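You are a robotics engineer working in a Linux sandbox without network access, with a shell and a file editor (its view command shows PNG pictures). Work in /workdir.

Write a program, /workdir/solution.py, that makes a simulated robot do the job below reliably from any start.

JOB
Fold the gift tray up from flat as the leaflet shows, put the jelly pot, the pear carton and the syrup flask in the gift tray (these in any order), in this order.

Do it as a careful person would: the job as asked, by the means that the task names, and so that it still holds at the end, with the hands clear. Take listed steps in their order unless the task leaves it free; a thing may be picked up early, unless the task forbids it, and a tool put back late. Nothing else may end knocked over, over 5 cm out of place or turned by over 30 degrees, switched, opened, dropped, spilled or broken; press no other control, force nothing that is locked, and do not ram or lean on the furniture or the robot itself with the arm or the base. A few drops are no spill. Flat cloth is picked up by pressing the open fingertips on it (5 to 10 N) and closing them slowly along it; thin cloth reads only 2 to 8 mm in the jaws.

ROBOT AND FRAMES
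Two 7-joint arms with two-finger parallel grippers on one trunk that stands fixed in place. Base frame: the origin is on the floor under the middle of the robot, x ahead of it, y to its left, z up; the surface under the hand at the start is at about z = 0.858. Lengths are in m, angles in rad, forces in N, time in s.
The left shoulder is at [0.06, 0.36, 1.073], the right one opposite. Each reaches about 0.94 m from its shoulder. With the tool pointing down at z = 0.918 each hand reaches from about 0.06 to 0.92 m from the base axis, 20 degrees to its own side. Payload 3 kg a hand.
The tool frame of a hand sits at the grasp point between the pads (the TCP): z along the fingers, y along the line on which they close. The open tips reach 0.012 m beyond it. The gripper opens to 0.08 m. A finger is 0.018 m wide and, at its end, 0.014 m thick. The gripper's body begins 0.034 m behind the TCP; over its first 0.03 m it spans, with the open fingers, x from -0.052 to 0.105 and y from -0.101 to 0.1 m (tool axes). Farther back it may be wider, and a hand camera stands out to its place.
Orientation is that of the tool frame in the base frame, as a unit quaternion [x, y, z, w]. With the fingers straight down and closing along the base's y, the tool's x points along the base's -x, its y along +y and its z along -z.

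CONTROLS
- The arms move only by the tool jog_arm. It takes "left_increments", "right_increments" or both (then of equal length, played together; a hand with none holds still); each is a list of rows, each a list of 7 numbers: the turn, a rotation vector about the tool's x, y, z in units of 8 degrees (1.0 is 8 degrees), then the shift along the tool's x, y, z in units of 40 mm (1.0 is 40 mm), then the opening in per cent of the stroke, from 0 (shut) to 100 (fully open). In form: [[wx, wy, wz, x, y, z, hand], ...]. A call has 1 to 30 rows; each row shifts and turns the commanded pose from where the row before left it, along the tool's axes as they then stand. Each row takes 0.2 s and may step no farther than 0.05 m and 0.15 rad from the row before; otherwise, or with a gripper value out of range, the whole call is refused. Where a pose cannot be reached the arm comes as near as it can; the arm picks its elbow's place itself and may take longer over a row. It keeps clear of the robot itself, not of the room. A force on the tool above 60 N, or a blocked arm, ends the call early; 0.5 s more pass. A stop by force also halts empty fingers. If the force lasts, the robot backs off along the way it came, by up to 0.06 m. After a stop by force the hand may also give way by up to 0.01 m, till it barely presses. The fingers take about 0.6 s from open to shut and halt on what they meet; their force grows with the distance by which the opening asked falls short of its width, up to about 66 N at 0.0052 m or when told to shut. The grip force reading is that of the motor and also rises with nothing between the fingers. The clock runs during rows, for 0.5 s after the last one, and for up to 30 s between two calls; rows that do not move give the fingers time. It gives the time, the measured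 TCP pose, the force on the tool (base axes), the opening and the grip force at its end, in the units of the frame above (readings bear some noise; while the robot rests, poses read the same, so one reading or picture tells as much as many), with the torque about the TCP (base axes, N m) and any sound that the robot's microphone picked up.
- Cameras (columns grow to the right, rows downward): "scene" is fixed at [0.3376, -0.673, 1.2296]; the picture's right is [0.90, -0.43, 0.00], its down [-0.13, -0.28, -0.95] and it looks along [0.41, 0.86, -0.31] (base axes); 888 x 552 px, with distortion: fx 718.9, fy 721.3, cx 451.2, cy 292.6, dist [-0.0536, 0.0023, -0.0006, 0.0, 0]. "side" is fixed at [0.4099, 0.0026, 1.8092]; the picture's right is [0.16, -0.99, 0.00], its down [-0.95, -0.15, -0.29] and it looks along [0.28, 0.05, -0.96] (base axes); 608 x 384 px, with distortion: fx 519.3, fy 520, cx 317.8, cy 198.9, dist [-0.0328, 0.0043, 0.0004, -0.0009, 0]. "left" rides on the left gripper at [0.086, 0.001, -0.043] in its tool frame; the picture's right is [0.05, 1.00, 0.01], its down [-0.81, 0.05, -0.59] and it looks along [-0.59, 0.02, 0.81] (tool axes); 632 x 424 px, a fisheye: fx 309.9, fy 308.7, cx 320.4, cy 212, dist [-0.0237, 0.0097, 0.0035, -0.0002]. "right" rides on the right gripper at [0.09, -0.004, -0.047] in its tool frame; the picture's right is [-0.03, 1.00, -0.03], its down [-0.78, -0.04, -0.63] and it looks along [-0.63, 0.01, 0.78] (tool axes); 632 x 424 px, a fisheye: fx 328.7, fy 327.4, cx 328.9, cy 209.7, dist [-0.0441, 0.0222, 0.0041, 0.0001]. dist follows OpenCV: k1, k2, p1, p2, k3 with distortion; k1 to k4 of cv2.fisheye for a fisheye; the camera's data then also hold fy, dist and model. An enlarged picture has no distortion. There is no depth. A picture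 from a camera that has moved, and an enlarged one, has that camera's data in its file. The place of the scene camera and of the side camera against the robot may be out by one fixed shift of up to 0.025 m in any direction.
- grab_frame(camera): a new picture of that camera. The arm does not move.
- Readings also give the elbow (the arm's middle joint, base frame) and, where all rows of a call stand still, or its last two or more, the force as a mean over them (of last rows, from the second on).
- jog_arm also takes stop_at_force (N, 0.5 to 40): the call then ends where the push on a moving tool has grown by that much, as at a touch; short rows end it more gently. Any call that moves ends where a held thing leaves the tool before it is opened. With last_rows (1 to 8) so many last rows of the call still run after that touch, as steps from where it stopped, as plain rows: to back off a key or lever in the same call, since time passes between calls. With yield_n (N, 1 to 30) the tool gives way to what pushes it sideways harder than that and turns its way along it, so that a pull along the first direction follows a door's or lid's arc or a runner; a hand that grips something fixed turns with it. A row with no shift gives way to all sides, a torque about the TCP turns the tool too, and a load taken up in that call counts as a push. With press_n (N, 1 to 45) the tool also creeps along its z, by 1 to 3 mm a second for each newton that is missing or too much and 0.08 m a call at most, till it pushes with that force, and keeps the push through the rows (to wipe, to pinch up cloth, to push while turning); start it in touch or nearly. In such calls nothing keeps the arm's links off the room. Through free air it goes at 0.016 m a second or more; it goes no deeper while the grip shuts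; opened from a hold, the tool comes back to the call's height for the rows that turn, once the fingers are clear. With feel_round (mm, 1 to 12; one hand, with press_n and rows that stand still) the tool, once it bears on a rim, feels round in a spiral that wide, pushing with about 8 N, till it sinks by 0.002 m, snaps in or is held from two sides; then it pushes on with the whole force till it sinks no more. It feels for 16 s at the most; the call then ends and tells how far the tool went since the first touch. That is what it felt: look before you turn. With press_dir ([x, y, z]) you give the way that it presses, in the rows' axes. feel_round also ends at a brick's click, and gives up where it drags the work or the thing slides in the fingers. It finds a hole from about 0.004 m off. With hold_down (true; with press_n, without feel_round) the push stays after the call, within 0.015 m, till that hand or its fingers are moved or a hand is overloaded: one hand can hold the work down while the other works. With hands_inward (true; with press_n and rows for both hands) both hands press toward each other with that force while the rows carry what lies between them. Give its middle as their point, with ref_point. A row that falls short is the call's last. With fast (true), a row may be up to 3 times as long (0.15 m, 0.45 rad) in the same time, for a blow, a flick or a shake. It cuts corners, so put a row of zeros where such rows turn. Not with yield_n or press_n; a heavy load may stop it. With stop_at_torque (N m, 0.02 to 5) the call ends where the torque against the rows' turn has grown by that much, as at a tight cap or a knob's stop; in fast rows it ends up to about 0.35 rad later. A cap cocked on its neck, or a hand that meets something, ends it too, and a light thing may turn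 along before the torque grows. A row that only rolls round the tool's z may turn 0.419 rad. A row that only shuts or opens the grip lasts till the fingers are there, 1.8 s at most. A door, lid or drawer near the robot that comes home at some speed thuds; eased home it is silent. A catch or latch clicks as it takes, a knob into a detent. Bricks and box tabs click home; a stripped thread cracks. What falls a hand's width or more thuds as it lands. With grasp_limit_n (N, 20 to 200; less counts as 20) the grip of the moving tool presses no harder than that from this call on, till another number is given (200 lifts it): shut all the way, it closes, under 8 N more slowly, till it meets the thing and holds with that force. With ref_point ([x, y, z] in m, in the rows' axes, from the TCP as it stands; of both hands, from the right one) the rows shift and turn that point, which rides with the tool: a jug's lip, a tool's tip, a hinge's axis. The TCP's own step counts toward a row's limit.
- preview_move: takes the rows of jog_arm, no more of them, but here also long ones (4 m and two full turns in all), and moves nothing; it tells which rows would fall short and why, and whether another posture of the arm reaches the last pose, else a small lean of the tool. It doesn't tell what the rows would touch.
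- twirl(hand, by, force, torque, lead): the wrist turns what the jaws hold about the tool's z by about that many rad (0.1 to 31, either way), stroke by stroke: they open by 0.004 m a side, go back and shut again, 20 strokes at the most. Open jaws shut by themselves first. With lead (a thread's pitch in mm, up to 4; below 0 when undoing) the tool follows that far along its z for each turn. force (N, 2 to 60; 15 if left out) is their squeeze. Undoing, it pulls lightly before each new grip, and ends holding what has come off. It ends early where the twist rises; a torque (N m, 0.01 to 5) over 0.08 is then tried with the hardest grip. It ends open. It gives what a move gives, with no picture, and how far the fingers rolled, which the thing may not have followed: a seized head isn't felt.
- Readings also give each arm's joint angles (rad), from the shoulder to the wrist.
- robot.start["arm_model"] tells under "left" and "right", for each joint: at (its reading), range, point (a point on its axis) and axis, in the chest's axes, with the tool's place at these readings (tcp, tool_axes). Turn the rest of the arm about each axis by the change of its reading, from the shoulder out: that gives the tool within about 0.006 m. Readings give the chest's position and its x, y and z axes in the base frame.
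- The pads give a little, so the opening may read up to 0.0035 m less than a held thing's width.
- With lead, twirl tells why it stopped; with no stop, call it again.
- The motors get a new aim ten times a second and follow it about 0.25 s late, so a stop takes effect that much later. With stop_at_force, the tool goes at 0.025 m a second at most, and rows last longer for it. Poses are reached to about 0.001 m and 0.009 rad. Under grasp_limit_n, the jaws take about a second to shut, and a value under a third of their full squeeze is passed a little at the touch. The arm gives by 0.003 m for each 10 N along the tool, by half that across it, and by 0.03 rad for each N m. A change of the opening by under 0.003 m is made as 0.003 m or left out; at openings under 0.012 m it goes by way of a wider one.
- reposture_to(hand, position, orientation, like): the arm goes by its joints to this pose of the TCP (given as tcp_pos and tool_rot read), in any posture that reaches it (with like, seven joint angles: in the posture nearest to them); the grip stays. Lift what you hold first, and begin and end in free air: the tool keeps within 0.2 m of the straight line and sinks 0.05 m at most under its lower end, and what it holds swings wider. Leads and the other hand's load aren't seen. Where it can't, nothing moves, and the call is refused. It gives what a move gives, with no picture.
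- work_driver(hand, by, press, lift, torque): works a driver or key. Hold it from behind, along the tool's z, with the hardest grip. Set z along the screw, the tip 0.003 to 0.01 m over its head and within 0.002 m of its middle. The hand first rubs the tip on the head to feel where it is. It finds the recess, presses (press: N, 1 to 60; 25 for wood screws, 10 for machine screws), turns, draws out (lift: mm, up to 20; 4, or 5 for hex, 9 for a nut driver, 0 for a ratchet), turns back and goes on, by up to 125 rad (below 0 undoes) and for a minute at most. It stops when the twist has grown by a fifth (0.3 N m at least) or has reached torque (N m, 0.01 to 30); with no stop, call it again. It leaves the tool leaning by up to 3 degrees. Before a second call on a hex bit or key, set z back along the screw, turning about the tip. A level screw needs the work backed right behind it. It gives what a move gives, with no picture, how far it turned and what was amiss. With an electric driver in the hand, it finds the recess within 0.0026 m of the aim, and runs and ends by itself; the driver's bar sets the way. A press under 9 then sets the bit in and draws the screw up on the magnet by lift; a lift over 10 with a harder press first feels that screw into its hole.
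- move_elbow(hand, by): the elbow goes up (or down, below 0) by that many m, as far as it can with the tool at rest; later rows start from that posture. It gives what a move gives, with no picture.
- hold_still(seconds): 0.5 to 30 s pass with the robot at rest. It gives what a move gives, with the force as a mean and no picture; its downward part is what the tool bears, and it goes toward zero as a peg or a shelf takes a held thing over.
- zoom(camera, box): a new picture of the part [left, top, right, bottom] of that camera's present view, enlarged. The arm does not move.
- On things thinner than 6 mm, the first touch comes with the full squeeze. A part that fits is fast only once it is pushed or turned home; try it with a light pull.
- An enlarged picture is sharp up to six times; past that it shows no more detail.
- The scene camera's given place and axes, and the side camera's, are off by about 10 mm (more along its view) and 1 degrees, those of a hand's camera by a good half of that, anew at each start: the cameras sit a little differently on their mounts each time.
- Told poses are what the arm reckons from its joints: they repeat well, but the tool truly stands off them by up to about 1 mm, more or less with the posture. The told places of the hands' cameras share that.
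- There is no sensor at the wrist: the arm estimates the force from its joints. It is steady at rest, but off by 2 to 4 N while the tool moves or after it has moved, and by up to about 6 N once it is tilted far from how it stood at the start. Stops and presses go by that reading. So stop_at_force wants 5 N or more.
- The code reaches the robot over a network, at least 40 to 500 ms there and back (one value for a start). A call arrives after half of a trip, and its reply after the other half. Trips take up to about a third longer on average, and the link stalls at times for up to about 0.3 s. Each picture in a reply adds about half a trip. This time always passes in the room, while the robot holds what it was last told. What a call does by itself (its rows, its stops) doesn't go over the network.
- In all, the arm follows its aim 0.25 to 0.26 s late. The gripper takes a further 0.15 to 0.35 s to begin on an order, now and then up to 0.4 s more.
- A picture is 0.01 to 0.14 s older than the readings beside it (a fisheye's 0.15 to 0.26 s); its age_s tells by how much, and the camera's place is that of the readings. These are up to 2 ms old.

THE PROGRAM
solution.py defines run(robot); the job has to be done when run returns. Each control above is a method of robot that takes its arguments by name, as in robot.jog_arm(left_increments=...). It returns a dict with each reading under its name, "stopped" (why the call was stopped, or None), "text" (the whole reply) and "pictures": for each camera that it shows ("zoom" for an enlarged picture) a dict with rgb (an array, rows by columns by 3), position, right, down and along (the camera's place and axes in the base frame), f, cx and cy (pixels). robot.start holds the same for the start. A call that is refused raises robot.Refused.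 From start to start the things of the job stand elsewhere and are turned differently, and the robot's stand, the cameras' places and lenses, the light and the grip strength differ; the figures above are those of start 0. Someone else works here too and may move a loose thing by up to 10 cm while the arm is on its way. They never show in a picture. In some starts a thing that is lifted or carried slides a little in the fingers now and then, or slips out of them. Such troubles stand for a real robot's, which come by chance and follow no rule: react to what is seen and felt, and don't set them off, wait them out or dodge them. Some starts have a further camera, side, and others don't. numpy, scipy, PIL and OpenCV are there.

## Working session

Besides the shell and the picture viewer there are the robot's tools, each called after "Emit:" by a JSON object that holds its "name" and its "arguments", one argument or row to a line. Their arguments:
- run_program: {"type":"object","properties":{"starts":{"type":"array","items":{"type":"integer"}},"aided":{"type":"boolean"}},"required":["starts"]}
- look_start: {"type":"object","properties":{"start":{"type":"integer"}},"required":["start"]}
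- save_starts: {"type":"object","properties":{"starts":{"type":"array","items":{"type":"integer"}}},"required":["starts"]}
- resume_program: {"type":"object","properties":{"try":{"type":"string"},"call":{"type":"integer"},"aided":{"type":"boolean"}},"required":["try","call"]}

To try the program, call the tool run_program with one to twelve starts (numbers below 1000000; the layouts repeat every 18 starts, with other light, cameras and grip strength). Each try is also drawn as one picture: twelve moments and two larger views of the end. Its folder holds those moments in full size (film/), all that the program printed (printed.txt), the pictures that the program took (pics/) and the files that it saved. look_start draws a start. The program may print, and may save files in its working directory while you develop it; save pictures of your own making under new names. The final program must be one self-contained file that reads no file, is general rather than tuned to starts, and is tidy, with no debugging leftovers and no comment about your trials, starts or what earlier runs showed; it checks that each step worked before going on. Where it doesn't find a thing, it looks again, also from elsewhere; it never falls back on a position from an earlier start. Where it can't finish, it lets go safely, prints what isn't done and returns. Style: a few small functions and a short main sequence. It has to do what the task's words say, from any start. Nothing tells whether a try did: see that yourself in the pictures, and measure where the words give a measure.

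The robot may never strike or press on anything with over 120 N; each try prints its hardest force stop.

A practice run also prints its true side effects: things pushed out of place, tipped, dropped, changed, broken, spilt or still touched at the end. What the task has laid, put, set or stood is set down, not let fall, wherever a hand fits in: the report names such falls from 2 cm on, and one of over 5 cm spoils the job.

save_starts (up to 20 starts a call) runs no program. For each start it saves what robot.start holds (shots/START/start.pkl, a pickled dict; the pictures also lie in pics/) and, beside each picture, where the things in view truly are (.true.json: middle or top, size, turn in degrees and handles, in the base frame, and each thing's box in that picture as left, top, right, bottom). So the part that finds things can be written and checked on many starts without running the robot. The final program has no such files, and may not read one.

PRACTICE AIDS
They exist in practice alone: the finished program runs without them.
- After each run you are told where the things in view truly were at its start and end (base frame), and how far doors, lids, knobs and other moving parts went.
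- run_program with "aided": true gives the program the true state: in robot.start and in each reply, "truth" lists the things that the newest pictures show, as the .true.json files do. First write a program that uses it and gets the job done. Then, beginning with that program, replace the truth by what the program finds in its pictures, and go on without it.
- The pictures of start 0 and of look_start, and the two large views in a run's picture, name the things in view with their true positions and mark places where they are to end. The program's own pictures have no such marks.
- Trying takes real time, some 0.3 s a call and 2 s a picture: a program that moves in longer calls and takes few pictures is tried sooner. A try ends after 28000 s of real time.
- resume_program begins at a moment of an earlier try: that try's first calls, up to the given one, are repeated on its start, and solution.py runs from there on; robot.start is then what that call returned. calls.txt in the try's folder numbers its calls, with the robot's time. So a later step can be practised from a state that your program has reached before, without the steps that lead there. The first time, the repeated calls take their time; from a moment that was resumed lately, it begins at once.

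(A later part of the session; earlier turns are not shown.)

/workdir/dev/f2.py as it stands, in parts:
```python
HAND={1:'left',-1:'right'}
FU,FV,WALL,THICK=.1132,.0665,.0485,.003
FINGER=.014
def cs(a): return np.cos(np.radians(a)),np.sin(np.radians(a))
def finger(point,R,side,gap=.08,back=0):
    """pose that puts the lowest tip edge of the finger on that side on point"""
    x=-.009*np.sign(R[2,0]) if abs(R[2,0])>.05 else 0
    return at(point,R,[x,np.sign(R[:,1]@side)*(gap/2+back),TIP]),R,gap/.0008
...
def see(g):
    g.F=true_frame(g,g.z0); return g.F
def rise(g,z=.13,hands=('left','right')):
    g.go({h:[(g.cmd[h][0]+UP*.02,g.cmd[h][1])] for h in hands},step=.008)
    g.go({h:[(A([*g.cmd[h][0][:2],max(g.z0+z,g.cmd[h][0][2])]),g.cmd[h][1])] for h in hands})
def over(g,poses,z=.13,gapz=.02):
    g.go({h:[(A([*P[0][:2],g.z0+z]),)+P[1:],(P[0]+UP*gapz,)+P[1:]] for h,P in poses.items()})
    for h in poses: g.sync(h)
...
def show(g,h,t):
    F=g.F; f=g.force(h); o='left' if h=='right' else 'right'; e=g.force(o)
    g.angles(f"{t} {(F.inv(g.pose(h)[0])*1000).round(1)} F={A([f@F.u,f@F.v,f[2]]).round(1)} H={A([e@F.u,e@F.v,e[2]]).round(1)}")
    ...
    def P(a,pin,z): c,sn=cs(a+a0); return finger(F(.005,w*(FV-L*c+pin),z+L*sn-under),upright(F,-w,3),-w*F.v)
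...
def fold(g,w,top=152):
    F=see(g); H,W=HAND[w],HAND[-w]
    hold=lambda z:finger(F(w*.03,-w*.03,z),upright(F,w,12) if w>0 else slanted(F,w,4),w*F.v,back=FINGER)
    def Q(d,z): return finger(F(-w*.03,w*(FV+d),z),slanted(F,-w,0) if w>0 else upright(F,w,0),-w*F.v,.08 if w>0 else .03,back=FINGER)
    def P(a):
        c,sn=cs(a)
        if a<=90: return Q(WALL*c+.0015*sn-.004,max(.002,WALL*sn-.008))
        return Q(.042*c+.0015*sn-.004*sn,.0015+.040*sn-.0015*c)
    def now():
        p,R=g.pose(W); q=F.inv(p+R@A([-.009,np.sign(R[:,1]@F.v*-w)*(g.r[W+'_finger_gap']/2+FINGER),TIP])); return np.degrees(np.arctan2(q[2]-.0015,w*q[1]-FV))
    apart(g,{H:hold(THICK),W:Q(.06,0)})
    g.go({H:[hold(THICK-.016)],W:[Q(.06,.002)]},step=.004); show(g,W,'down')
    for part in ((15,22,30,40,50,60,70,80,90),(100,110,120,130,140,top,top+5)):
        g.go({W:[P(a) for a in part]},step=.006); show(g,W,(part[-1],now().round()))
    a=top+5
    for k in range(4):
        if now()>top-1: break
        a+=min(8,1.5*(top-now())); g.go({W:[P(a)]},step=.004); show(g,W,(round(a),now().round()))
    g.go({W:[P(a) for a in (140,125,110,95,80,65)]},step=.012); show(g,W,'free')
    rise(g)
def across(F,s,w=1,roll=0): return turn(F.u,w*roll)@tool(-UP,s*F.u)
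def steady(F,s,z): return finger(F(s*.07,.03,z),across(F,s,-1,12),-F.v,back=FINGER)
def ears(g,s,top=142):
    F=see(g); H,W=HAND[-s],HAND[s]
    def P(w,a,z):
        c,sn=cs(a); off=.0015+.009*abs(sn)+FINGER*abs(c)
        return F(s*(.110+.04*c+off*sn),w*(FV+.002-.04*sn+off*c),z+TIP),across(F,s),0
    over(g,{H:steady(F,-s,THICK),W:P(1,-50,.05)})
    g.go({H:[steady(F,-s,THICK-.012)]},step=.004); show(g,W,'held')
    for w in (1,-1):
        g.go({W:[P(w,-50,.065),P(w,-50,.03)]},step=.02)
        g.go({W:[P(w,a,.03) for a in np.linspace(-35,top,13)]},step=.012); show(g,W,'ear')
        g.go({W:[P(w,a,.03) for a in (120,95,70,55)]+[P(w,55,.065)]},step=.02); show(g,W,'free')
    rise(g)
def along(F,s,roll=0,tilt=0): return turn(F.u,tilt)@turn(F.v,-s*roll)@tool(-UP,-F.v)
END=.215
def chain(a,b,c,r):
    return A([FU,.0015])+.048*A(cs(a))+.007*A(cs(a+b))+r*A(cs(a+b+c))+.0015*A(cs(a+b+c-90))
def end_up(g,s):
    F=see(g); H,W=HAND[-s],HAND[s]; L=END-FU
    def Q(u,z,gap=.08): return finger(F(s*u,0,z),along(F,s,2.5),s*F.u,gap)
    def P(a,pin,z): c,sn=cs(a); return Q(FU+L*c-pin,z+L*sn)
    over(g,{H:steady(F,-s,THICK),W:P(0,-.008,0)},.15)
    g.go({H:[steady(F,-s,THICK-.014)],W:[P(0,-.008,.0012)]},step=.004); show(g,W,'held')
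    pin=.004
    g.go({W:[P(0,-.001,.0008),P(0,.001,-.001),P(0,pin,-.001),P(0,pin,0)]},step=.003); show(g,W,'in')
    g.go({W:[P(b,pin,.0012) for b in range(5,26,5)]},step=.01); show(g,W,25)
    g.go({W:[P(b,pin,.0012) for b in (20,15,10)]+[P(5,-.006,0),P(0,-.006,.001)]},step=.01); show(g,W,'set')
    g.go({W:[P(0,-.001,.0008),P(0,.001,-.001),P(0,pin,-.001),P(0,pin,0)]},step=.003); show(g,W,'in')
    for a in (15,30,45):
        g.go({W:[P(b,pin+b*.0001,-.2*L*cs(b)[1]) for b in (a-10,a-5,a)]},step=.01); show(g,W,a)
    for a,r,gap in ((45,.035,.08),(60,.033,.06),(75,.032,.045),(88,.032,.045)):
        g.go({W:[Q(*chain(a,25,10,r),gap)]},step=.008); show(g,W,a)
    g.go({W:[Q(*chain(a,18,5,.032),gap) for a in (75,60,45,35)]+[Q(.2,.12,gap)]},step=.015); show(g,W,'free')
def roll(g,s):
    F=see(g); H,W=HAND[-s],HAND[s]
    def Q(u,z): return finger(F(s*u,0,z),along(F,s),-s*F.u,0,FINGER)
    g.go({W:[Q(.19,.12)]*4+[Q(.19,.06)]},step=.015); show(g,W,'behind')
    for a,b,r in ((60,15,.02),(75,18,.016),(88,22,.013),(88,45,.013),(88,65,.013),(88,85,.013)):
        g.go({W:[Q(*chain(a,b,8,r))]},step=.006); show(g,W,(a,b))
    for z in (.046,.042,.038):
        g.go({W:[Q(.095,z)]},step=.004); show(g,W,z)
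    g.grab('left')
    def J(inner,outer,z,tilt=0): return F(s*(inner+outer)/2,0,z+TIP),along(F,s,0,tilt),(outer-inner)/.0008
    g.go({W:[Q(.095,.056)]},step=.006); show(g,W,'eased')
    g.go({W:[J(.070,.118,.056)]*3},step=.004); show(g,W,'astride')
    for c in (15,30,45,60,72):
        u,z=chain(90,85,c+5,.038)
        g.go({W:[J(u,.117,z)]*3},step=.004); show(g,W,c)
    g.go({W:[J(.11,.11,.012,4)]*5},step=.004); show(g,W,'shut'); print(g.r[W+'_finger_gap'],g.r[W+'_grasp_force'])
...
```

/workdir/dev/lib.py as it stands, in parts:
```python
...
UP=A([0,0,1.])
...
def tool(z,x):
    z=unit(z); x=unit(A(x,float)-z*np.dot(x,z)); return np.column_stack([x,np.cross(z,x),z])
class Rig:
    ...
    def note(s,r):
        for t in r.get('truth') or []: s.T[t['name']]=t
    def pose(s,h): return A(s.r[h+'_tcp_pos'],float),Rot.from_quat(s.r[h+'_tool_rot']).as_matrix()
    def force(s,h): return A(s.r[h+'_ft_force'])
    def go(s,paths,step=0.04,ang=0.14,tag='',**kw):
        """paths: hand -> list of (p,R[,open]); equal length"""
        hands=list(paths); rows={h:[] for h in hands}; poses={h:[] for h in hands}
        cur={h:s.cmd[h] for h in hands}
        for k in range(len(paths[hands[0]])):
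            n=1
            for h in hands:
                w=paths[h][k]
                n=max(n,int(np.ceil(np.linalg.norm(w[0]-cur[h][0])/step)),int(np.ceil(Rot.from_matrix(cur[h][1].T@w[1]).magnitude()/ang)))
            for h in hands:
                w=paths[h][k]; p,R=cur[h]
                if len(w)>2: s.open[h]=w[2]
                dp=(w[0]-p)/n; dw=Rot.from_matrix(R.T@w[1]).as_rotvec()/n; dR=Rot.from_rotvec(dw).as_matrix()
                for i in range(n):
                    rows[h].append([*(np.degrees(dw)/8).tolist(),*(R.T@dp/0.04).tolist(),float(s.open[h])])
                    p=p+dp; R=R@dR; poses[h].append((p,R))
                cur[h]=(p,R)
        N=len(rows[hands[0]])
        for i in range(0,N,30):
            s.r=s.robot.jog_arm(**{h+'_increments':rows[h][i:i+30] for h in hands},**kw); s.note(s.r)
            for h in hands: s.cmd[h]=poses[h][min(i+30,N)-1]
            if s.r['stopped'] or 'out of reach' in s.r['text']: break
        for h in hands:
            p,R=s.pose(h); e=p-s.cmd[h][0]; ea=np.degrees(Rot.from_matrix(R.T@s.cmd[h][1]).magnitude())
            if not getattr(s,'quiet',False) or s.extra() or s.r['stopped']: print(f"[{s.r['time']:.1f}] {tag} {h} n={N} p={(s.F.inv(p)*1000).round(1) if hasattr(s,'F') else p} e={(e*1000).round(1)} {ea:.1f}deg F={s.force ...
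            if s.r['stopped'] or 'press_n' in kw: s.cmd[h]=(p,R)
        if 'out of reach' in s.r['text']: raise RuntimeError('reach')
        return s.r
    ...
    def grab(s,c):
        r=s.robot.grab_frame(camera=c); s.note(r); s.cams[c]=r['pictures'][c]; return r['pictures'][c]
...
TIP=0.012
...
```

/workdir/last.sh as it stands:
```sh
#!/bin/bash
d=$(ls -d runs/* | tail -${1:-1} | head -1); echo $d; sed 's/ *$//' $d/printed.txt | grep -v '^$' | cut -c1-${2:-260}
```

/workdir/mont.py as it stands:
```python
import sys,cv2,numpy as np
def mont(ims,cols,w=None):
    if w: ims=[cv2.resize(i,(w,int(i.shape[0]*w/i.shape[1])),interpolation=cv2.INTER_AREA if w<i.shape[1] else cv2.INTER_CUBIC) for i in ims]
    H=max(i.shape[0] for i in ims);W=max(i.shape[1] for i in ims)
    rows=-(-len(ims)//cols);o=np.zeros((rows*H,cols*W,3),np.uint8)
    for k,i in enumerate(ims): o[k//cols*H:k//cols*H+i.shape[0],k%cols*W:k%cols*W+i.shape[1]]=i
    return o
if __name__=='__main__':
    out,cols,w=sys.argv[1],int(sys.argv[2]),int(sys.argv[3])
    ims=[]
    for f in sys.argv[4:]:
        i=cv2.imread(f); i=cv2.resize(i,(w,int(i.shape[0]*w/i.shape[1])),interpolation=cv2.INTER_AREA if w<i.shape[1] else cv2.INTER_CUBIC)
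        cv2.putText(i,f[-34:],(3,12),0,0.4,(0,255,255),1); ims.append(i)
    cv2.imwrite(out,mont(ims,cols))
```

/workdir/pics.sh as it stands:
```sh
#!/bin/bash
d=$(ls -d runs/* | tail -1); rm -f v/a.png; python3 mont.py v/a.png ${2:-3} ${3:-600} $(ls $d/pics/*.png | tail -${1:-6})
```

Emit:
{"name": "resume_program", "arguments": {
  "try": "038_start8",
  "call": 76,
  "aided": true
}}

```text
start 8: the program ran to its end; ended at 252 s after 44 calls; force stops 0; side effects: none; picture: runs/046_start8/film.png
truly, at the start (base frame, m): gift tray middle [0.597, 0.071, 0.866], turned 116.0 degrees; jelly pot middle [0.644, -0.24, 0.912], turned -103.0 degrees; gift tray inside top [0.593, 0.069, 0.867], turned 116.0 degrees; pear carton middle [0.558, -0.201, 0.921], turned 34.0 degrees; syrup flask middle [0.484, -0.155, 0.941], turned -6.0 degrees; hazelnut cup middle [0.523, -0.353, 0.902], turned -110.0 degrees; gift tray right back ear middle [0.456, 0.157, 0.866], turned to 0.0 degrees (shut 90.0, open 0.0); gift tray right outer wall middle [0.537, 0.195, 0.866], turned to 0.0 degrees (shut 90.0, open 0.0); gift tray right wall top middle [0.525, 0.219, 0.866], turned to 0.0 degrees (shut 90.0, open 0.0); gift tray back wall middle [0.515, 0.032, 0.866], turned to 0.0 degrees (shut 90.0, open 0.0); gift tray right inner wall middle [0.513, 0.244, 0.866], turned to 0.0 degrees (shut 90.0, open 0.0); gift tray right board middle [0.562, -0.196, 0.871], turned 65.0 degrees; gift tray right front ear middle [0.617, 0.235, 0.866], turned to 0.0 degrees (shut 90.0, open 0.0); gift tray front wall middle [0.679, 0.11, 0.866], turned to 0.0 degrees (shut 90.0, open 0.0); gift tray left back ear middle [0.577, -0.093, 0.866], turned to 0.0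 degrees (shut 90.0, open 0.0); gift tray left outer wall middle [0.657, -0.053, 0.866], turned to 0.0 degrees (shut 90.0, open 0.0)
truly, at the end (base frame, m): gift tray middle [0.532, 0.185, 0.866], turned 92.0 degrees; jelly pot middle [0.644, -0.24, 0.912], turned -103.0 degrees; gift tray inside top [0.528, 0.185, 0.867], turned 92.0 degrees; pear carton middle [0.558, -0.201, 0.921], turned 34.0 degrees; syrup flask middle [0.484, -0.155, 0.941], turned -6.0 degrees; gift tray right wall top middle [0.529, 0.295, 0.915], turned to 75.0 degrees (shut 90.0, open 0.0); gift tray right inner wall middle [0.53, 0.291, 0.892], turned to 103.8 degrees (shut 90.0, open 0.0); gift tray right outer wall middle [0.529, 0.298, 0.89], turned to 89.6 degrees (shut 90.0, open 0.0); gift tray right front ear middle [0.569, 0.296, 0.892], turned to 89.5 degrees (shut 90.0, open 0.0); gift tray right back ear middle [0.49, 0.294, 0.892], turned to 89.5 degrees (shut 90.0, open 0.0); gift tray left front ear middle [0.577, 0.066, 0.891], turned to 70.1 degrees (shut 90.0, open 0.0); gift tray front wall middle [0.601, 0.187, 0.89], turned to 84.3 degrees (shut 90.0, open 0.0); gift tray back wall middle [0.464, 0.183, 0.89], turned to 84.3 degrees (shut 90.0, open 0.0); gift tray left outer wall middle [0.536, 0.047, 0.866], turned to 0.3 degrees (shut 90.0, open 0.0); gift tray left back ear middle [0.495, 0.064, 0.891], turned to 71.2 degrees (shut 90.0, open 0.0); gift tray left wall top middle [0.537, 0.02, 0.866], turned to 0.1 degrees (shut 90.0, open 0.0)
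truly, parts that move: gift tray right back ear turns from 90 (shut) to 0 (open) degrees: 0 at the start, 0 to 93.4 on the way, 89.5 at the end; gift tray right outer wall turns from 90 (shut) to 0 (open) degrees: 0 at the start, 0 to 91.1 on the way, 89.6 at the end; gift tray right wall top turns from 90 (shut) to 0 (open) degrees: 0 at the start, 0 to 75.4 on the way, 75 at the end; gift tray back wall turns from 90 (shut) to 0 (open) degrees: 0 at the start, 0 to 84.3 on the way, 84.3 at the end; gift tray right inner wall turns from 90 (shut) to 0 (open) degrees: 0 at the start, 0 to 119.7 on the way, 103.8 at the end; gift tray right front ear turns from 90 (shut) to 0 (open) degrees: 0 at the start, 0 to 93.4 on the way, 89.5 at the end; gift tray front wall turns from 90 (shut) to 0 (open) degrees: 0 at the start, 0 to 84.3 on the way, 84.3 at the end; gift tray left back ear turns from 90 (shut) to 0 (open) degrees: 0 at the start, 0 to 71.3 on the way, 71.2 at the end
                                                                                                                                                                                                                                                                                                                                                                                                                                                                                                                                                                                                                                                                                                                                                                                                                                                                                                                                                                                                                                                                                                                                                                                                                                                                                                                                                                                                                                                              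                                                                                                                                                                                                                                                                                                                                                                                                                                                                                                                                                                                                                                                                                                                                                                                                                                                                                                                                                                                                                                                                                                                                    .
```

```bash
cd /workdir && ./last.sh; ./pics.sh 3 3 600
```

```text
runs/046_start8
   ANG held [183.2   0.6  14.6] F=[ 1.4 -0.2  2.5] H=[-4.1 -1.2 19.8] [0.533, 0.184, 0.866] 91.0 0 bw=78 fw=79 lbe=71 lfe=70 rbe=71 rfe=73
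   ANG in [174.4  -0.1  14.6] F=[13.6 -4.1  3.9] H=[-4.1 -1.  20. ] [0.534, 0.184, 0.866] 91.0 0 bw=78 fw=80 lbe=71 lfe=70 rbe=72 rfe=79
   ANG 25 [162.9   0.4  58. ] F=[ 5.4 -2.1  0.8] H=[-3.9 -0.9 19.8] [0.534, 0.184, 0.866] 91.0 0 bw=78 fw=78 lbe=71 lfe=70 rbe=71 rfe=73 riw=11 row=15 rwt=12
   ANG set [180.6   0.2  14.7] F=[ 0.1 -1.4  4.9] H=[-3.9 -1.2 20.4] [0.534, 0.184, 0.866] 91.0 0 bw=78 fw=78 lbe=71 lfe=70 rbe=71 rfe=73 riw=0.9 rwt=0.7
   ANG in [174.2   0.8  14.2] F=[10.3  1.6  2.5] H=[-3.8 -1.  20.1] [0.534, 0.184, 0.866] 91.0 0 bw=78 fw=78 lbe=71 lfe=70 rbe=71 rfe=73 riw=0.9 rwt=0.7
   ANG 15 [170.2   0.4  35.4] F=[11.8 -0.4  2.2] H=[-4.1 -1.2 20.4] [0.534, 0.184, 0.866] 91.0 0 bw=78 fw=78 lbe=71 lfe=70 rbe=71 rfe=73 riw=11 row=2.6 rwt=11
   ANG 30 [155.9   0.1  55.4] F=[ 7.1 -1.4  2.8] H=[-3.6 -0.8 20. ] [0.534, 0.184, 0.866] 91.0 0 bw=78 fw=78 lbe=71 lfe=70 rbe=71 rfe=73 riw=16 row=2.5 rwt=34
   ANG 45 [137.5   0.2  71.6] F=[4.3 0.8 2.3] H=[-3.3 -0.7 19.8] [0.534, 0.184, 0.866] 91.0 0 bw=78 fw=78 lbe=71 lfe=70 rbe=71 rfe=73 riw=16 row=9.7 rwt=50
   ANG 45 [117.6   0.2  89.5] F=[ 2.4 -0.1  0.7] H=[-3.6 -0.6 19.6] [0.534, 0.184, 0.866] 91.0 0 bw=78 fw=78 lbe=71 lfe=70 rbe=71 rfe=73 riw=13 row=29 rwt=49
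   ANG 60 [106.9  -0.5  96.2] F=[ 2.2 -0.2  1. ] H=[-3.3 -0.7 19.8] [0.534, 0.184, 0.866] 91.0 0 bw=77 fw=78 lbe=71 lfe=70 rbe=72 rfe=73 riw=13 row=42 rwt=53
   ANG 75 [92.4 -0.1 98. ] F=[2.5 0.  1.1] H=[-3.1 -0.5 19.6] [0.534, 0.184, 0.866] 91.0 0 bw=74 fw=76 lbe=71 lfe=70 rbe=77 rfe=78 riw=13 row=55 rwt=56
   ANG 88 [73.6  0.1 96.9] F=[1.9 1.1 2.5] H=[-3.4 -0.6 19.8] [0.534, 0.184, 0.866] 91.0 0 bw=74 fw=76 lbe=71 lfe=70 rbe=82 rfe=83 riw=12 row=68 rwt=55
   ANG free [177.5   0.3 131.8] F=[-0.3 -1.2  1.9] H=[-3.3 -0.6 19.7] [0.534, 0.184, 0.866] 91.0 0 bw=74 fw=76 lbe=71 lfe=70 rbe=71 rfe=73 riw=4.1 row=32 rwt=29
   ANG behind [203.4   0.7  70.9] F=[ 0.1 -0.4  3.1] H=[-3.4 -0.7 20.3] [0.534, 0.184, 0.866] 91.0 0 bw=74 fw=76 lbe=71 lfe=70 rbe=71 rfe=73 riw=4.1 row=32 rwt=29
   ANG (60, 15) [156.9   0.5  81.6] F=[3.3 0.7 2.3] H=[-3.2 -0.4 20. ] [0.534, 0.184, 0.866] 91.0 0 bw=74 fw=76 lbe=71 lfe=70 rbe=72 rfe=73 riw=8.4 row=46 rwt=46
   ANG (75, 18) [137.5   0.6  83.1] F=[ 3.3 -0.5  3.4] H=[-3.3 -0.2 19.7] [0.534, 0.184, 0.866] 91.0 0 bw=74 fw=75 lbe=71 lfe=70 rbe=77 rfe=78 riw=11 row=56 rwt=55
   ANG (88, 22) [121.9   0.7  80. ] F=[ 2.5 -0.5  3.9] H=[-2.9  0.  19.6] [0.534, 0.184, 0.866] 91.0 0 bw=74 fw=75 lbe=71 lfe=70 rbe=81 rfe=82 riw=12 row=66 rwt=64
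   ANG (88, 45) [114.7   0.5  76. ] F=[ 2.5 -0.5  4.8] H=[-3.1 -0.3 19.8] [0.534, 0.184, 0.866] 91.0 0 bw=73 fw=75 lbe=71 lfe=70 rbe=83 rfe=83 riw=12 row=70 rwt=72
   ANG (88, 65) [110.1   0.8  73.6] F=[ 1.  -2.4 11.7] H=[-2.6  0.3 19.4] [0.534, 0.184, 0.866] 91.0 0 bw=73 fw=75 lbe=71 lfe=70 rbe=89 rfe=86 riw=16 row=73 rwt=70
   ANG (88, 85) [107.3   1.   70. ] F=[-1.  -3.4 17.7] H=[-2.4  0.5 19.3] [0.534, 0.184, 0.866] 91.0 0 bw=74 fw=75 lbe=71 lfe=70 rbe=92 rfe=89 riw=34 row=76 rwt=59
   ANG 0.046 [106.6   0.8  68.2] F=[-1.2 -9.1 26.3] H=[-2.   1.  18.9] [0.534, 0.184, 0.866] 91.0 0 bw=75 fw=75 lbe=71 lfe=70 rbe=92 rfe=89 riw=46 row=77 rwt=51
   ANG 0.042 [106.5   0.9  67.6] F=[ -1.6 -11.5  33.9] H=[-1.7  1.5 18.6] [0.534, 0.184, 0.866] 91.0 0 bw=75 fw=76 lbe=71 lfe=70 rbe=93 rfe=89 riw=50 row=77 rwt=50
   ANG 0.038 [106.1   0.9  67. ] F=[ -1.2 -14.6  41.6] H=[-1.3  2.  18.2] [0.534, 0.184, 0.866] 91.0 0 bw=76 fw=76 lbe=71 lfe=70 rbe=93 rfe=89 riw=51 row=77 rwt=51
   ANG eased [108.3   1.2  68.1] F=[1.  1.2 4.1] H=[-3.1 -0.1 19.7] [0.534, 0.184, 0.866] 91.0 0 bw=77 fw=77 lbe=71 lfe=70 rbe=90 rfe=86 riw=45 row=74 rwt=57
   ANG astride [93.5  0.6 67. ] F=[ 0.9 -1.5  2.5] H=[-2.9  0.  19.6] [0.534, 0.184, 0.866] 91.0 0 bw=77 fw=77 lbe=71 lfe=70 rbe=91 rfe=90 riw=38 row=86 rwt=56
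   ANG 15 [93.   0.7 60.7] F=[ 1.7 -6.2 21.8] H=[-2.3  0.9 19.2] [0.534, 0.184, 0.866] 91.0 0 bw=78 fw=78 lbe=71 lfe=70 rbe=91 rfe=91 riw=50 row=87 rwt=52
   ANG 30 [94.9  1.  60.1] F=[  3.3 -12.2  39.9] H=[-1.7  1.8 18.7] [0.534, 0.184, 0.866] 91.0 0 bw=78 fw=78 lbe=71 lfe=70 rbe=88 rfe=88 riw=53 row=85 rwt=53
   ANG 45 [96.9  1.8 39.7] F=[ 0.7 -0.3 10.2] H=[-3.2  0.  19.5] [0.534, 0.184, 0.866] 91.0 0 bw=79 fw=79 lbe=71 lfe=70 rbe=93 rfe=93 riw=91 row=91 rwt=42
   ANG 60 [100.3   1.9  33.2] F=[-1.5  0.4 11.3] H=[-3.   0.1 19.4] [0.534, 0.184, 0.866] 91.0 0 bw=80 fw=80 lbe=71 lfe=70 rbe=89 rfe=89 riw=100 row=88 rwt=46
[235.4]  left n=4 p=[104.8   0.8  25.4] e=[ 0.8 -0.2 -1. ] 0.4deg F=[-0.1  1.6  2.6] gap=0.0251 gf=2.0 stopped in row 4 (left hand): the held thing left the tool; the commanded pose is now the
   ANG 72 [104.8   0.8  25.4] F=[ 1.6 -0.1  2.6] H=[-0.4  0.3  3.3] [0.533, 0.186, 0.866] 91.0 0 bw=82 fw=82 lbe=71 lfe=70 rbe=89 rfe=89 riw=105 row=89 rwt=53
   ANG shut [111.3   1.   24.5] F=[ 4.3 -0.7  1.7] H=[-2.3 -0.7  3.9] [0.533, 0.185, 0.866] 91.0 0 bw=83 fw=83 lbe=71 lfe=70 rbe=90 rfe=90 riw=120 row=90 rwt=60
0.0089 21.1
   ANG 0.005 [111.    1.1  24.4] F=[ 4.3 -4.4 18.5] H=[-1.9  0.2  3.2] [0.534, 0.185, 0.866] 91.0 0 bw=83 fw=83 lbe=71 lfe=70 rbe=90 rfe=90 riw=119 row=90 rwt=60
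   ANG 0 [111.    1.1  24.3] F=[ 5.2 -8.9 30.1] H=[-1.7  0.6  2.9] [0.534, 0.185, 0.866] 91.0 0 bw=83 fw=83 lbe=71 lfe=70 rbe=90 rfe=90 riw=119 row=90 rwt=61
   ANG -0.005 [111.    1.5  23.1] F=[  5.7 -11.9  39.4] H=[-1.6  0.9  2.7] [0.534, 0.185, 0.866] 91.0 0 bw=84 fw=84 lbe=71 lfe=70 rbe=90 rfe=90 riw=115 row=90 rwt=64
   ANG -0.01 [110.7   2.3  19.6] F=[  6.6 -10.9  42.3] H=[-1.1  0.4  4. ] [0.534, 0.185, 0.866] 91.0 0 bw=84 fw=84 lbe=71 lfe=70 rbe=90 rfe=90 riw=110 row=90 rwt=70
   ANG -0.015 [111.    2.7  18.8] F=[  7.7 -12.6  51.1] H=[-0.9  0.8  3.9] [0.534, 0.185, 0.866] 91.0 0 bw=84 fw=84 lbe=71 lfe=70 rbe=90 rfe=90 riw=105 row=90 rwt=75
   ANG open [109.6   0.4  21.1] F=[ 0.4 -0.9  0.1] H=[-2.7 -0.5  4.9] [0.532, 0.185, 0.866] 92.0 0 bw=84 fw=84 lbe=71 lfe=70 rbe=90 rfe=90 riw=104 row=90 rwt=75
   ANG free [109.7  -0.5 130.2] F=[0.8 1.5 1.5] H=[0.7 1.  0.4] [0.532, 0.185, 0.866] 92.0 0 bw=84 fw=84 lbe=71 lfe=70 rbe=90 rfe=90 riw=104 row=90 rwt=75
                                                                                                                                                                                                                                                                    
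```

```bash
cd /workdir && python3 - <<'EOF'
s=open('dev/f2.py').read()
s=s.replace('top=152','top=164').replace('(100,110,120,130,140,top,top+5)','(100,110,120,130,140,150,top,top+5)')
s=s.replace("P(1,-50,.05)","P(1,-65,.05)").replace("P(w,-50,.065),P(w,-50,.03)","P(w,-65,.065),P(w,-65,.03)").replace("np.linspace(-35,top,13)","np.linspace(-50,top,14)").replace("top=142","top=150")
open('dev/f2.py','w').write(s)
EOF
cat > dev/m.py <<'EOF'
def main(g,robot):
    g.note(robot.hold_still(seconds=0.5)); g.quiet=True; g.z0=.8646; g.rest={}
    fold(g,-1,168); fold(g,1,164)
    F=see(g)
    g.go({'left':[(F(.15,0,.15),across(F,1))]*2,'right':[(F(-.15,0,.2),tool(-UP,-F.v)),(F(-.1,0,.2),across(F,-1))]})
    g.grab('left')
    ears(g,1); ears(g,-1)
    g.grab('left')
EOF
cat dev/lib.py dev/f2.py dev/m.py > solution.py
```

```text
(no output)
```

Emit:
{"name": "resume_program", "arguments": {
  "try": "036_start8",
  "call": 32,
  "aided": true
}}

```text
start 8: the program ran to its end; ended at 187 s after 48 calls; force stops 0; side effects: none; picture: runs/047_start8/film.png
truly, at the start (base frame, m): gift tray middle [0.597, 0.071, 0.866], turned 116.0 degrees; jelly pot middle [0.644, -0.24, 0.912], turned -103.0 degrees; gift tray inside top [0.593, 0.069, 0.867], turned 116.0 degrees; pear carton middle [0.558, -0.201, 0.921], turned 34.0 degrees; syrup flask middle [0.484, -0.155, 0.941], turned -6.0 degrees; hazelnut cup middle [0.523, -0.353, 0.902], turned -110.0 degrees; gift tray right back ear middle [0.456, 0.157, 0.866], turned to 0.0 degrees (shut 90.0, open 0.0); gift tray right outer wall middle [0.537, 0.195, 0.866], turned to 0.0 degrees (shut 90.0, open 0.0); gift tray right wall top middle [0.525, 0.219, 0.866], turned to 0.0 degrees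 (shut 90.0, open 0.0); gift tray back wall middle [0.515, 0.032, 0.866], turned to 0.0 degrees (shut 90.0, open 0.0); gift tray right inner wall middle [0.513, 0.244, 0.866], turned to 0.0 degrees (shut 90.0, open 0.0); gift tray right board middle [0.562, -0.196, 0.871], turned 65.0 degrees; gift tray right front ear middle [0.617, 0.235, 0.866], turned to 0.0 degrees (shut 90.0, open 0.0); gift tray front wall middle [0.679, 0.11, 0.866], turned to 0.0 degrees (shut 90.0, open 0.0); gift tray left back ear middle [0.577, -0.093, 0.866], turned to 0.0 degrees (shut 90.0, open 0.0); gift tray left outer wall middle [0.657, -0.053, 0.866], turned to 0.0 degrees (shut 90.0, open 0.0)
truly, at the end (base frame, m): gift tray middle [0.535, 0.183, 0.866], turned 90.0 degrees; jelly pot middle [0.644, -0.24, 0.912], turned -103.0 degrees; gift tray inside top [0.531, 0.183, 0.867], turned 90.0 degrees; pear carton middle [0.558, -0.201, 0.921], turned 34.0 degrees; syrup flask middle [0.484, -0.155, 0.941], turned -6.0 degrees; gift tray left back ear middle [0.496, 0.066, 0.89], turned to 77.2 degrees (shut 90.0, open 0.0); gift tray right front ear middle [0.575, 0.3, 0.891], turned to 75.8 degrees (shut 90.0, open 0.0); gift tray front wall middle [0.604, 0.183, 0.89], turned to 85.0 degrees (shut 90.0, open 0.0); gift tray left outer wall middle [0.536, 0.045, 0.866], turned to 0.0 degrees (shut 90.0, open 0.0); gift tray left wall top middle [0.536, 0.018, 0.866], turned to 0.1 degrees (shut 90.0, open 0.0); gift tray left front ear middle [0.576, 0.066, 0.891], turned to 76.1 degrees (shut 90.0, open 0.0); gift tray left inner wall middle [0.536, -0.009, 0.866], turned to -0.0 degrees (shut 90.0, open 0.0); gift tray right back ear middle [0.496, 0.298, 0.89], turned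 to 79.3 degrees (shut 90.0, open 0.0); gift tray right outer wall middle [0.535, 0.32, 0.866], turned to 0.0 degrees (shut 90.0, open 0.0); gift tray right wall top middle [0.535, 0.348, 0.866], turned to 0.2 degrees (shut 90.0, open 0.0); gift tray back wall middle [0.467, 0.183, 0.89], turned to 86.6 degrees (shut 90.0, open 0.0)
truly, parts that move: gift tray right back ear turns from 90 (shut) to 0 (open) degrees: 0 at the start, -78.9 to 155.7 on the way, 79.3 at the end; gift tray right outer wall turns from 90 (shut) to 0 (open) degrees: 0 at the start, 0 to 0.3 on the way, 0 at the end; gift tray right wall top turns from 90 (shut) to 0 (open) degrees: 0 at the start, 0 to 0.2 on the way, 0.2 at the end; gift tray back wall turns from 90 (shut) to 0 (open) degrees: 0 at the start, 0 to 162.2 on the way, 86.6 at the end; gift tray right inner wall turns from 90 (shut) to 0 (open) degrees: 0 at the start, 0 to 0 on the way, -0 at the end; gift tray right front ear turns from 90 (shut) to 0 (open) degrees: 0 at the start, -74.7 to 149.2 on the way, 75.8 at the end; gift tray front wall turns from 90 (shut) to 0 (open) degrees: 0 at the start, 0 to 159.7 on the way, 85 at the end; gift tray left back ear turns from 90 (shut) to 0 (open) degrees: 0 at the start, -78.9 to 151.5 on the way, 77.2 at the end
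                                                                                                                                                                                                                                                                                                                                                                                                                                                                                                                                                                                                                                                                                                                                                                                                                                                                                                                                                                                                                                                                                                                                                                                                                                                                                                                                                                                                                                                                                                                                                                                                                                                                                                                                                                                                                                                                                                                                                                                                                                                                                                                                                                                                                                                                                                                                                                                                                                                                                                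                                                                                                  .
```

```bash
cd /workdir && ./last.sh | sed -E 's/H=\[[^]]*\]//; s/np.float64//; s/\[0\.5[^]]*\] [0-9.]+ [0-9]+//'
```

```text
runs/047_start8
   ANG down [  29.9 -156.3   13.8] F=[0.4 0.9 2.5]   bw=13 fw=17
   ANG (90, (90.0)) [ 30.  -94.6  53.4] F=[ 1.6 -5.9  5. ]   bw=91 fw=17
   ANG (173, (157.0)) [ 29.9 -56.1  28.9] F=[  4.7 -14.3  23.9]   bw=155 fw=17 lbe=-53 rbe=-53
   ANG (181, (164.0)) [ 30.  -54.6  24.3] F=[  3.4 -12.6  27.5]   bw=161 fw=17 lbe=-79 rbe=-79
   ANG (187, (164.0)) [ 30.  -54.5  23.8] F=[  5.2 -13.1  34.8]   bw=162 fw=17 lbe=-79 rbe=-79
   ANG (192, (165.0)) [ 30.  -54.4  23.4] F=[  7.3 -14.1  41.7]   bw=162 fw=17 lbe=-79 rbe=-79
   ANG (197, (165.0)) [ 30.1 -54.7  23.1] F=[  9.8 -12.8  48.8]   bw=162 fw=17 lbe=-79 rbe=-79
   ANG free [  30.1 -113.5   48. ] F=[0.3 1.2 0.6]   bw=93 fw=17 lbe=-43 rbe=-43
   ANG down [-31.9 180.7  17.2] F=[-1.3  1.8 -0.3]   bw=93 fw=17 lbe=-43 rbe=-43
   ANG (90, (90.0)) [-32.9 119.5  54.7] F=[-0.1  8.1 -1.7]   bw=93 fw=93 lbe=-43 rbe=-43
   ANG (169, (150.0)) [-33.6  83.8  36.7] F=[ 0.6 12.  16.7]   bw=93 fw=146 lbe=-43 lfe=-26 rbe=-43 rfe=-26
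   ANG (177, (158.0)) [-33.5  82.2  30.5] F=[-0.5  6.1 14.7]   bw=93 fw=156 lbe=-43 lfe=-59 rbe=-43 rfe=-59
   ANG (185, (162.0)) [-32.3  82.8  27.7] F=[ 1.2  7.  21.2]   bw=93 fw=159 lbe=-43 lfe=-68 rbe=-43 rfe=-74
   ANG (188, (162.0)) [-32.3  83.   27.2] F=[ 1.2  6.9 24.5]   bw=93 fw=160 lbe=-43 lfe=-68 rbe=-43 rfe=-74
   ANG (191, (163.0)) [-32.1  83.2  26.7] F=[ 1.   7.5 26. ]   bw=93 fw=160 lbe=-43 lfe=-68 rbe=-43 rfe=-75
   ANG free [-31.9 138.2  51. ] F=[0.3 0.6 0.5]   bw=93 fw=91 lbe=-43 lfe=-36 rbe=-43 rfe=-39
   ANG held [111.6 111.4  82.1] F=[ 0.  -0.4  1.7]   bw=93 fw=91 lbe=-43 lfe=-36 rbe=-43 rfe=-39
   ANG ear [84.9 32.8 41.8] F=[ 2.1 -1.2  1.8]   bw=93 fw=88 lbe=-43 lfe=-36 rbe=-43 rfe=149
   ANG free [147.3  45.9  77.1] F=[ 0.4 -1.  -1.4]   bw=93 fw=84 lbe=-43 lfe=-36 rbe=-43 rfe=76
   ANG ear [ 85.3 -32.9  42.4] F=[1.4 0.3 0.8]   bw=89 fw=84 lbe=-43 lfe=-36 rbe=156 rfe=76
   ANG free [147.6 -45.7  76.7] F=[0.5 0.1 0.2]   bw=86 fw=84 lbe=-43 lfe=-36 rbe=79 rfe=76
   ANG held [-112.8  111.    82.7] F=[ 0.5  1.1 -0.2]   bw=86 fw=84 lbe=-43 lfe=-36 rbe=79 rfe=76
   ANG ear [-85.   31.8  41. ] F=[-1.4 -1.2  0.7]   bw=86 fw=89 lbe=-43 lfe=149 rbe=79 rfe=76
   ANG free [-147.3   45.    76.5] F=[-0.2  1.2 -0.5]   bw=86 fw=85 lbe=-43 lfe=76 rbe=79 rfe=76
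   ANG ear [-84.4 -32.7  40.7] F=[0.2 0.4 0.8]   bw=90 fw=85 lbe=152 lfe=76 rbe=79 rfe=76
   ANG free [-146.8  -45.3   75.8] F=[-0.9  0.5  0. ]   bw=90 fw=85 lbe=77 lfe=76 rbe=79 rfe=76
                                                                                                                                                                                                                                                                    
```

```bash
cd /workdir && python3 - <<'EOF'
s=open('dev/f2.py').read()
i=s.index('def end_up(')
s=s[:i]+'''def end_up(g,s):
    F=see(g); H,W=HAND[-s],HAND[s]; L=END-FU
    def Q(u,z,gap=.08): return finger(F(s*u,0,z),along(F,s,2.5),s*F.u,gap)
    def P(a,pin,z): c,sn=cs(a); return Q(FU+L*c-pin,z+L*sn)
    over(g,{H:steady(F,-s,THICK),W:P(0,-.008,0)},.15)
    g.go({H:[steady(F,-s,THICK-.014)],W:[P(0,-.008,.0012)]},step=.004); show(g,W,'held')
    pin=.004
    g.go({W:[P(0,-.001,.0008),P(0,.001,-.001),P(0,pin,-.001),P(0,pin,0)]},step=.003); show(g,W,'in')
    for a in (15,30,45):
        g.go({W:[P(b,pin+b*.0001,-.2*L*cs(b)[1]) for b in (a-10,a-5,a)]},step=.01); show(g,W,a)
        if a==15 and g.force(W)@F.u*s<4: raise RuntimeError('slip')
    for a,r,gap in ((45,.033,.08),(60,.032,.06),(75,.032,.045),(88,.032,.045)):
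        g.go({W:[Q(*chain(a,25,10,r),gap)]},step=.008); show(g,W,a)
    g.go({W:[Q(*chain(a,25,5,.03),gap) for a in (75,60,45,30)]+[Q(.2,.12,gap)]},step=.015); show(g,W,'free')
def roll(g,s):
    F=see(g); H,W=HAND[-s],HAND[s]
    def Q(u,z,gap=0): return finger(F(s*u,0,z),along(F,s),-s*F.u,gap,FINGER)
    g.go({W:[Q(.19,.12)]*4+[Q(.19,.055)]},step=.015); show(g,W,'behind')
    for a,b,gap in ((45,45,0),(60,52,.02),(75,58,.04),(82,68,.04),(86,80,.044)):
        g.go({W:[Q(*chain(a,b,12,.034),gap)]},step=.006); show(g,W,(a,b))
    def J(inner,outer,z,tilt=0): return F(s*(inner+outer)/2,0,z+TIP),along(F,s,0,tilt),(outer-inner)/.0008
    for c,r in ((10,.03),(20,.036),(35,.038),(50,.038),(65,.038),(77,.038)):
        u,z=chain(90,75,c+15,r)
        g.go({W:[J(u,.117,z)]*3},step=.004); show(g,W,c)
    g.go({W:[J(.11,.11,.012,4)]*5},step=.004); show(g,W,'shut'); print(g.r[W+'_finger_gap'],g.r[W+'_grasp_force'])
    for z in (.005,0,-.005,-.010,-.015,-.018):
        if 'click' in g.r['text']: break
        g.go({W:[J(.11,.11,z,4)]},step=.002); show(g,W,z)
    g.go({W:[J(.11,.11,.009,4)]+[J(.08,.14,.009,4)]*5},step=.004); show(g,W,'open')
    rise(g); show(g,W,'free')
'''
open('dev/f2.py','w').write(s)
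s=open('dev/lib.py').read()
s=s.replace("        if 'out of reach' in s.r['text']: raise","        if s.r['stopped']:\n            for h in s.cmd: s.cmd[h]=s.pose(h)\n        if 'out of reach' in s.r['text']: raise")
s=s.replace("(s.r['stopped'] or '')[:90]","(s.r['stopped'] or '')[:190]")
open('dev/lib.py','w').write(s)
EOF
cat > dev/m.py <<'EOF'
def main(g,robot):
    g.note(robot.hold_still(seconds=0.5)); g.quiet=True; g.z0=.8646; g.rest={}
    for s in (1,-1): end_up(g,s); roll(g,s)
    g.grab('scene'); g.grab('left'); g.grab('right')
EOF
cat dev/lib.py dev/f2.py dev/m.py > solution.py; tail -2 runs/047_start8/calls.txt
cat > l2.sh <<'EOF'
./last.sh 1 400 | sed -E 's/H=\[[^]]*\]//; s/np.float64//; s/\[0\.5[^]]*\] [0-9.]+ [0-9]+//; s/   ANG //'
EOF
chmod +x l2.sh
```

```text
79 186.4 s jog_arm
80 186.6 s grab_frame
```

Emit:
{"name": "resume_program", "arguments": {
  "try": "047_start8",
  "call": 79,
  "aided": true
}}

```text
start 8: the program ran to its end; ended at 264 s after 44 calls; force stops 0; side effects: gift tray is still touched; picture: runs/048_start8/film.png
truly, at the start (base frame, m): gift tray middle [0.597, 0.071, 0.866], turned 116.0 degrees; jelly pot middle [0.644, -0.24, 0.912], turned -103.0 degrees; gift tray inside top [0.593, 0.069, 0.867], turned 116.0 degrees; pear carton middle [0.558, -0.201, 0.921], turned 34.0 degrees; syrup flask middle [0.484, -0.155, 0.941], turned -6.0 degrees; hazelnut cup middle [0.523, -0.353, 0.902], turned -110.0 degrees; gift tray right back ear middle [0.456, 0.157, 0.866], turned to 0.0 degrees (shut 90.0, open 0.0); gift tray right outer wall middle [0.537, 0.195, 0.866], turned to 0.0 degrees (shut 90.0, open 0.0); gift tray right wall top middle [0.525, 0.219, 0.866], turned to 0.0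 degrees (shut 90.0, open 0.0); gift tray back wall middle [0.515, 0.032, 0.866], turned to 0.0 degrees (shut 90.0, open 0.0); gift tray right inner wall middle [0.513, 0.244, 0.866], turned to 0.0 degrees (shut 90.0, open 0.0); gift tray right board middle [0.562, -0.196, 0.871], turned 65.0 degrees; gift tray right front ear middle [0.617, 0.235, 0.866], turned to 0.0 degrees (shut 90.0, open 0.0); gift tray front wall middle [0.679, 0.11, 0.866], turned to 0.0 degrees (shut 90.0, open 0.0); gift tray left back ear middle [0.577, -0.093, 0.866], turned to 0.0 degrees (shut 90.0, open 0.0); gift tray left outer wall middle [0.657, -0.053, 0.866], turned to 0.0 degrees (shut 90.0, open 0.0)
truly, at the end (base frame, m): gift tray middle [0.534, 0.182, 0.866], turned 91.0 degrees; jelly pot middle [0.644, -0.24, 0.912], turned -103.0 degrees; gift tray inside top [0.53, 0.182, 0.867], turned 91.0 degrees; pear carton middle [0.558, -0.201, 0.921], turned 34.0 degrees; syrup flask middle [0.484, -0.155, 0.941], turned -6.0 degrees; gift tray right front ear middle [0.574, 0.308, 0.89], turned to 58.8 degrees (shut 90.0, open 0.0); gift tray front wall middle [0.602, 0.184, 0.89], turned to 86.7 degrees (shut 90.0, open 0.0); gift tray left back ear middle [0.497, 0.065, 0.89], turned to 77.3 degrees (shut 90.0, open 0.0); gift tray left front ear middle [0.575, 0.066, 0.89], turned to 76.1 degrees (shut 90.0, open 0.0); gift tray right outer wall middle [0.531, 0.32, 0.866], turned to 0.0 degrees (shut 90.0, open 0.0); gift tray left outer wall middle [0.537, 0.045, 0.866], turned to -0.0 degrees (shut 90.0, open 0.0); gift tray right wall top middle [0.53, 0.347, 0.867], turned to 15.8 degrees (shut 90.0, open 0.0); gift tray back wall middle [0.466, 0.181, 0.89], turned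 to 86.8 degrees (shut 90.0, open 0.0); gift tray left wall top middle [0.537, 0.018, 0.867], turned to 17.2 degrees (shut 90.0, open 0.0); gift tray right back ear middle [0.492, 0.299, 0.89], turned to 75.8 degrees (shut 90.0, open 0.0); gift tray left inner wall middle [0.538, -0.007, 0.876], turned to 4.1 degrees (shut 90.0, open 0.0)
truly, parts that move: gift tray right back ear turns from 90 (shut) to 0 (open) degrees: 0 at the start, -78.9 to 155.7 on the way, 75.8 at the end; gift tray right outer wall turns from 90 (shut) to 0 (open) degrees: 0 at the start, 0 to 4.5 on the way, 0 at the end; gift tray right wall top turns from 90 (shut) to 0 (open) degrees: 0 at the start, 0 to 30 on the way, 15.8 at the end; gift tray back wall turns from 90 (shut) to 0 (open) degrees: 0 at the start, 0 to 162.2 on the way, 86.8 at the end; gift tray right inner wall turns from 90 (shut) to 0 (open) degrees: 0 at the start, 0 to 16.1 on the way, 1 at the end; gift tray right front ear turns from 90 (shut) to 0 (open) degrees: 0 at the start, -74.7 to 149.2 on the way, 58.8 at the end; gift tray front wall turns from 90 (shut) to 0 (open) degrees: 0 at the start, 0 to 159.7 on the way, 86.7 at the end; gift tray left back ear turns from 90 (shut) to 0 (open) degrees: 0 at the start, -78.9 to 151.5 on the way, 77.3 at the end
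                                                                                                                                                                                                                                                                                                                                                                                                                                                                                                                                                                                                                                                                                                                                                                                                                                                                                                                                                                                                                                                                                                                                                                                                                                                                                                                                                                                                                                                                                                                                                                                                                                                                                                                                                                                                                                                                                                                                                                                                                                                                                                                                                                                                                                                                                                                                                                                                                                                                                                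                                                                                                  .
```

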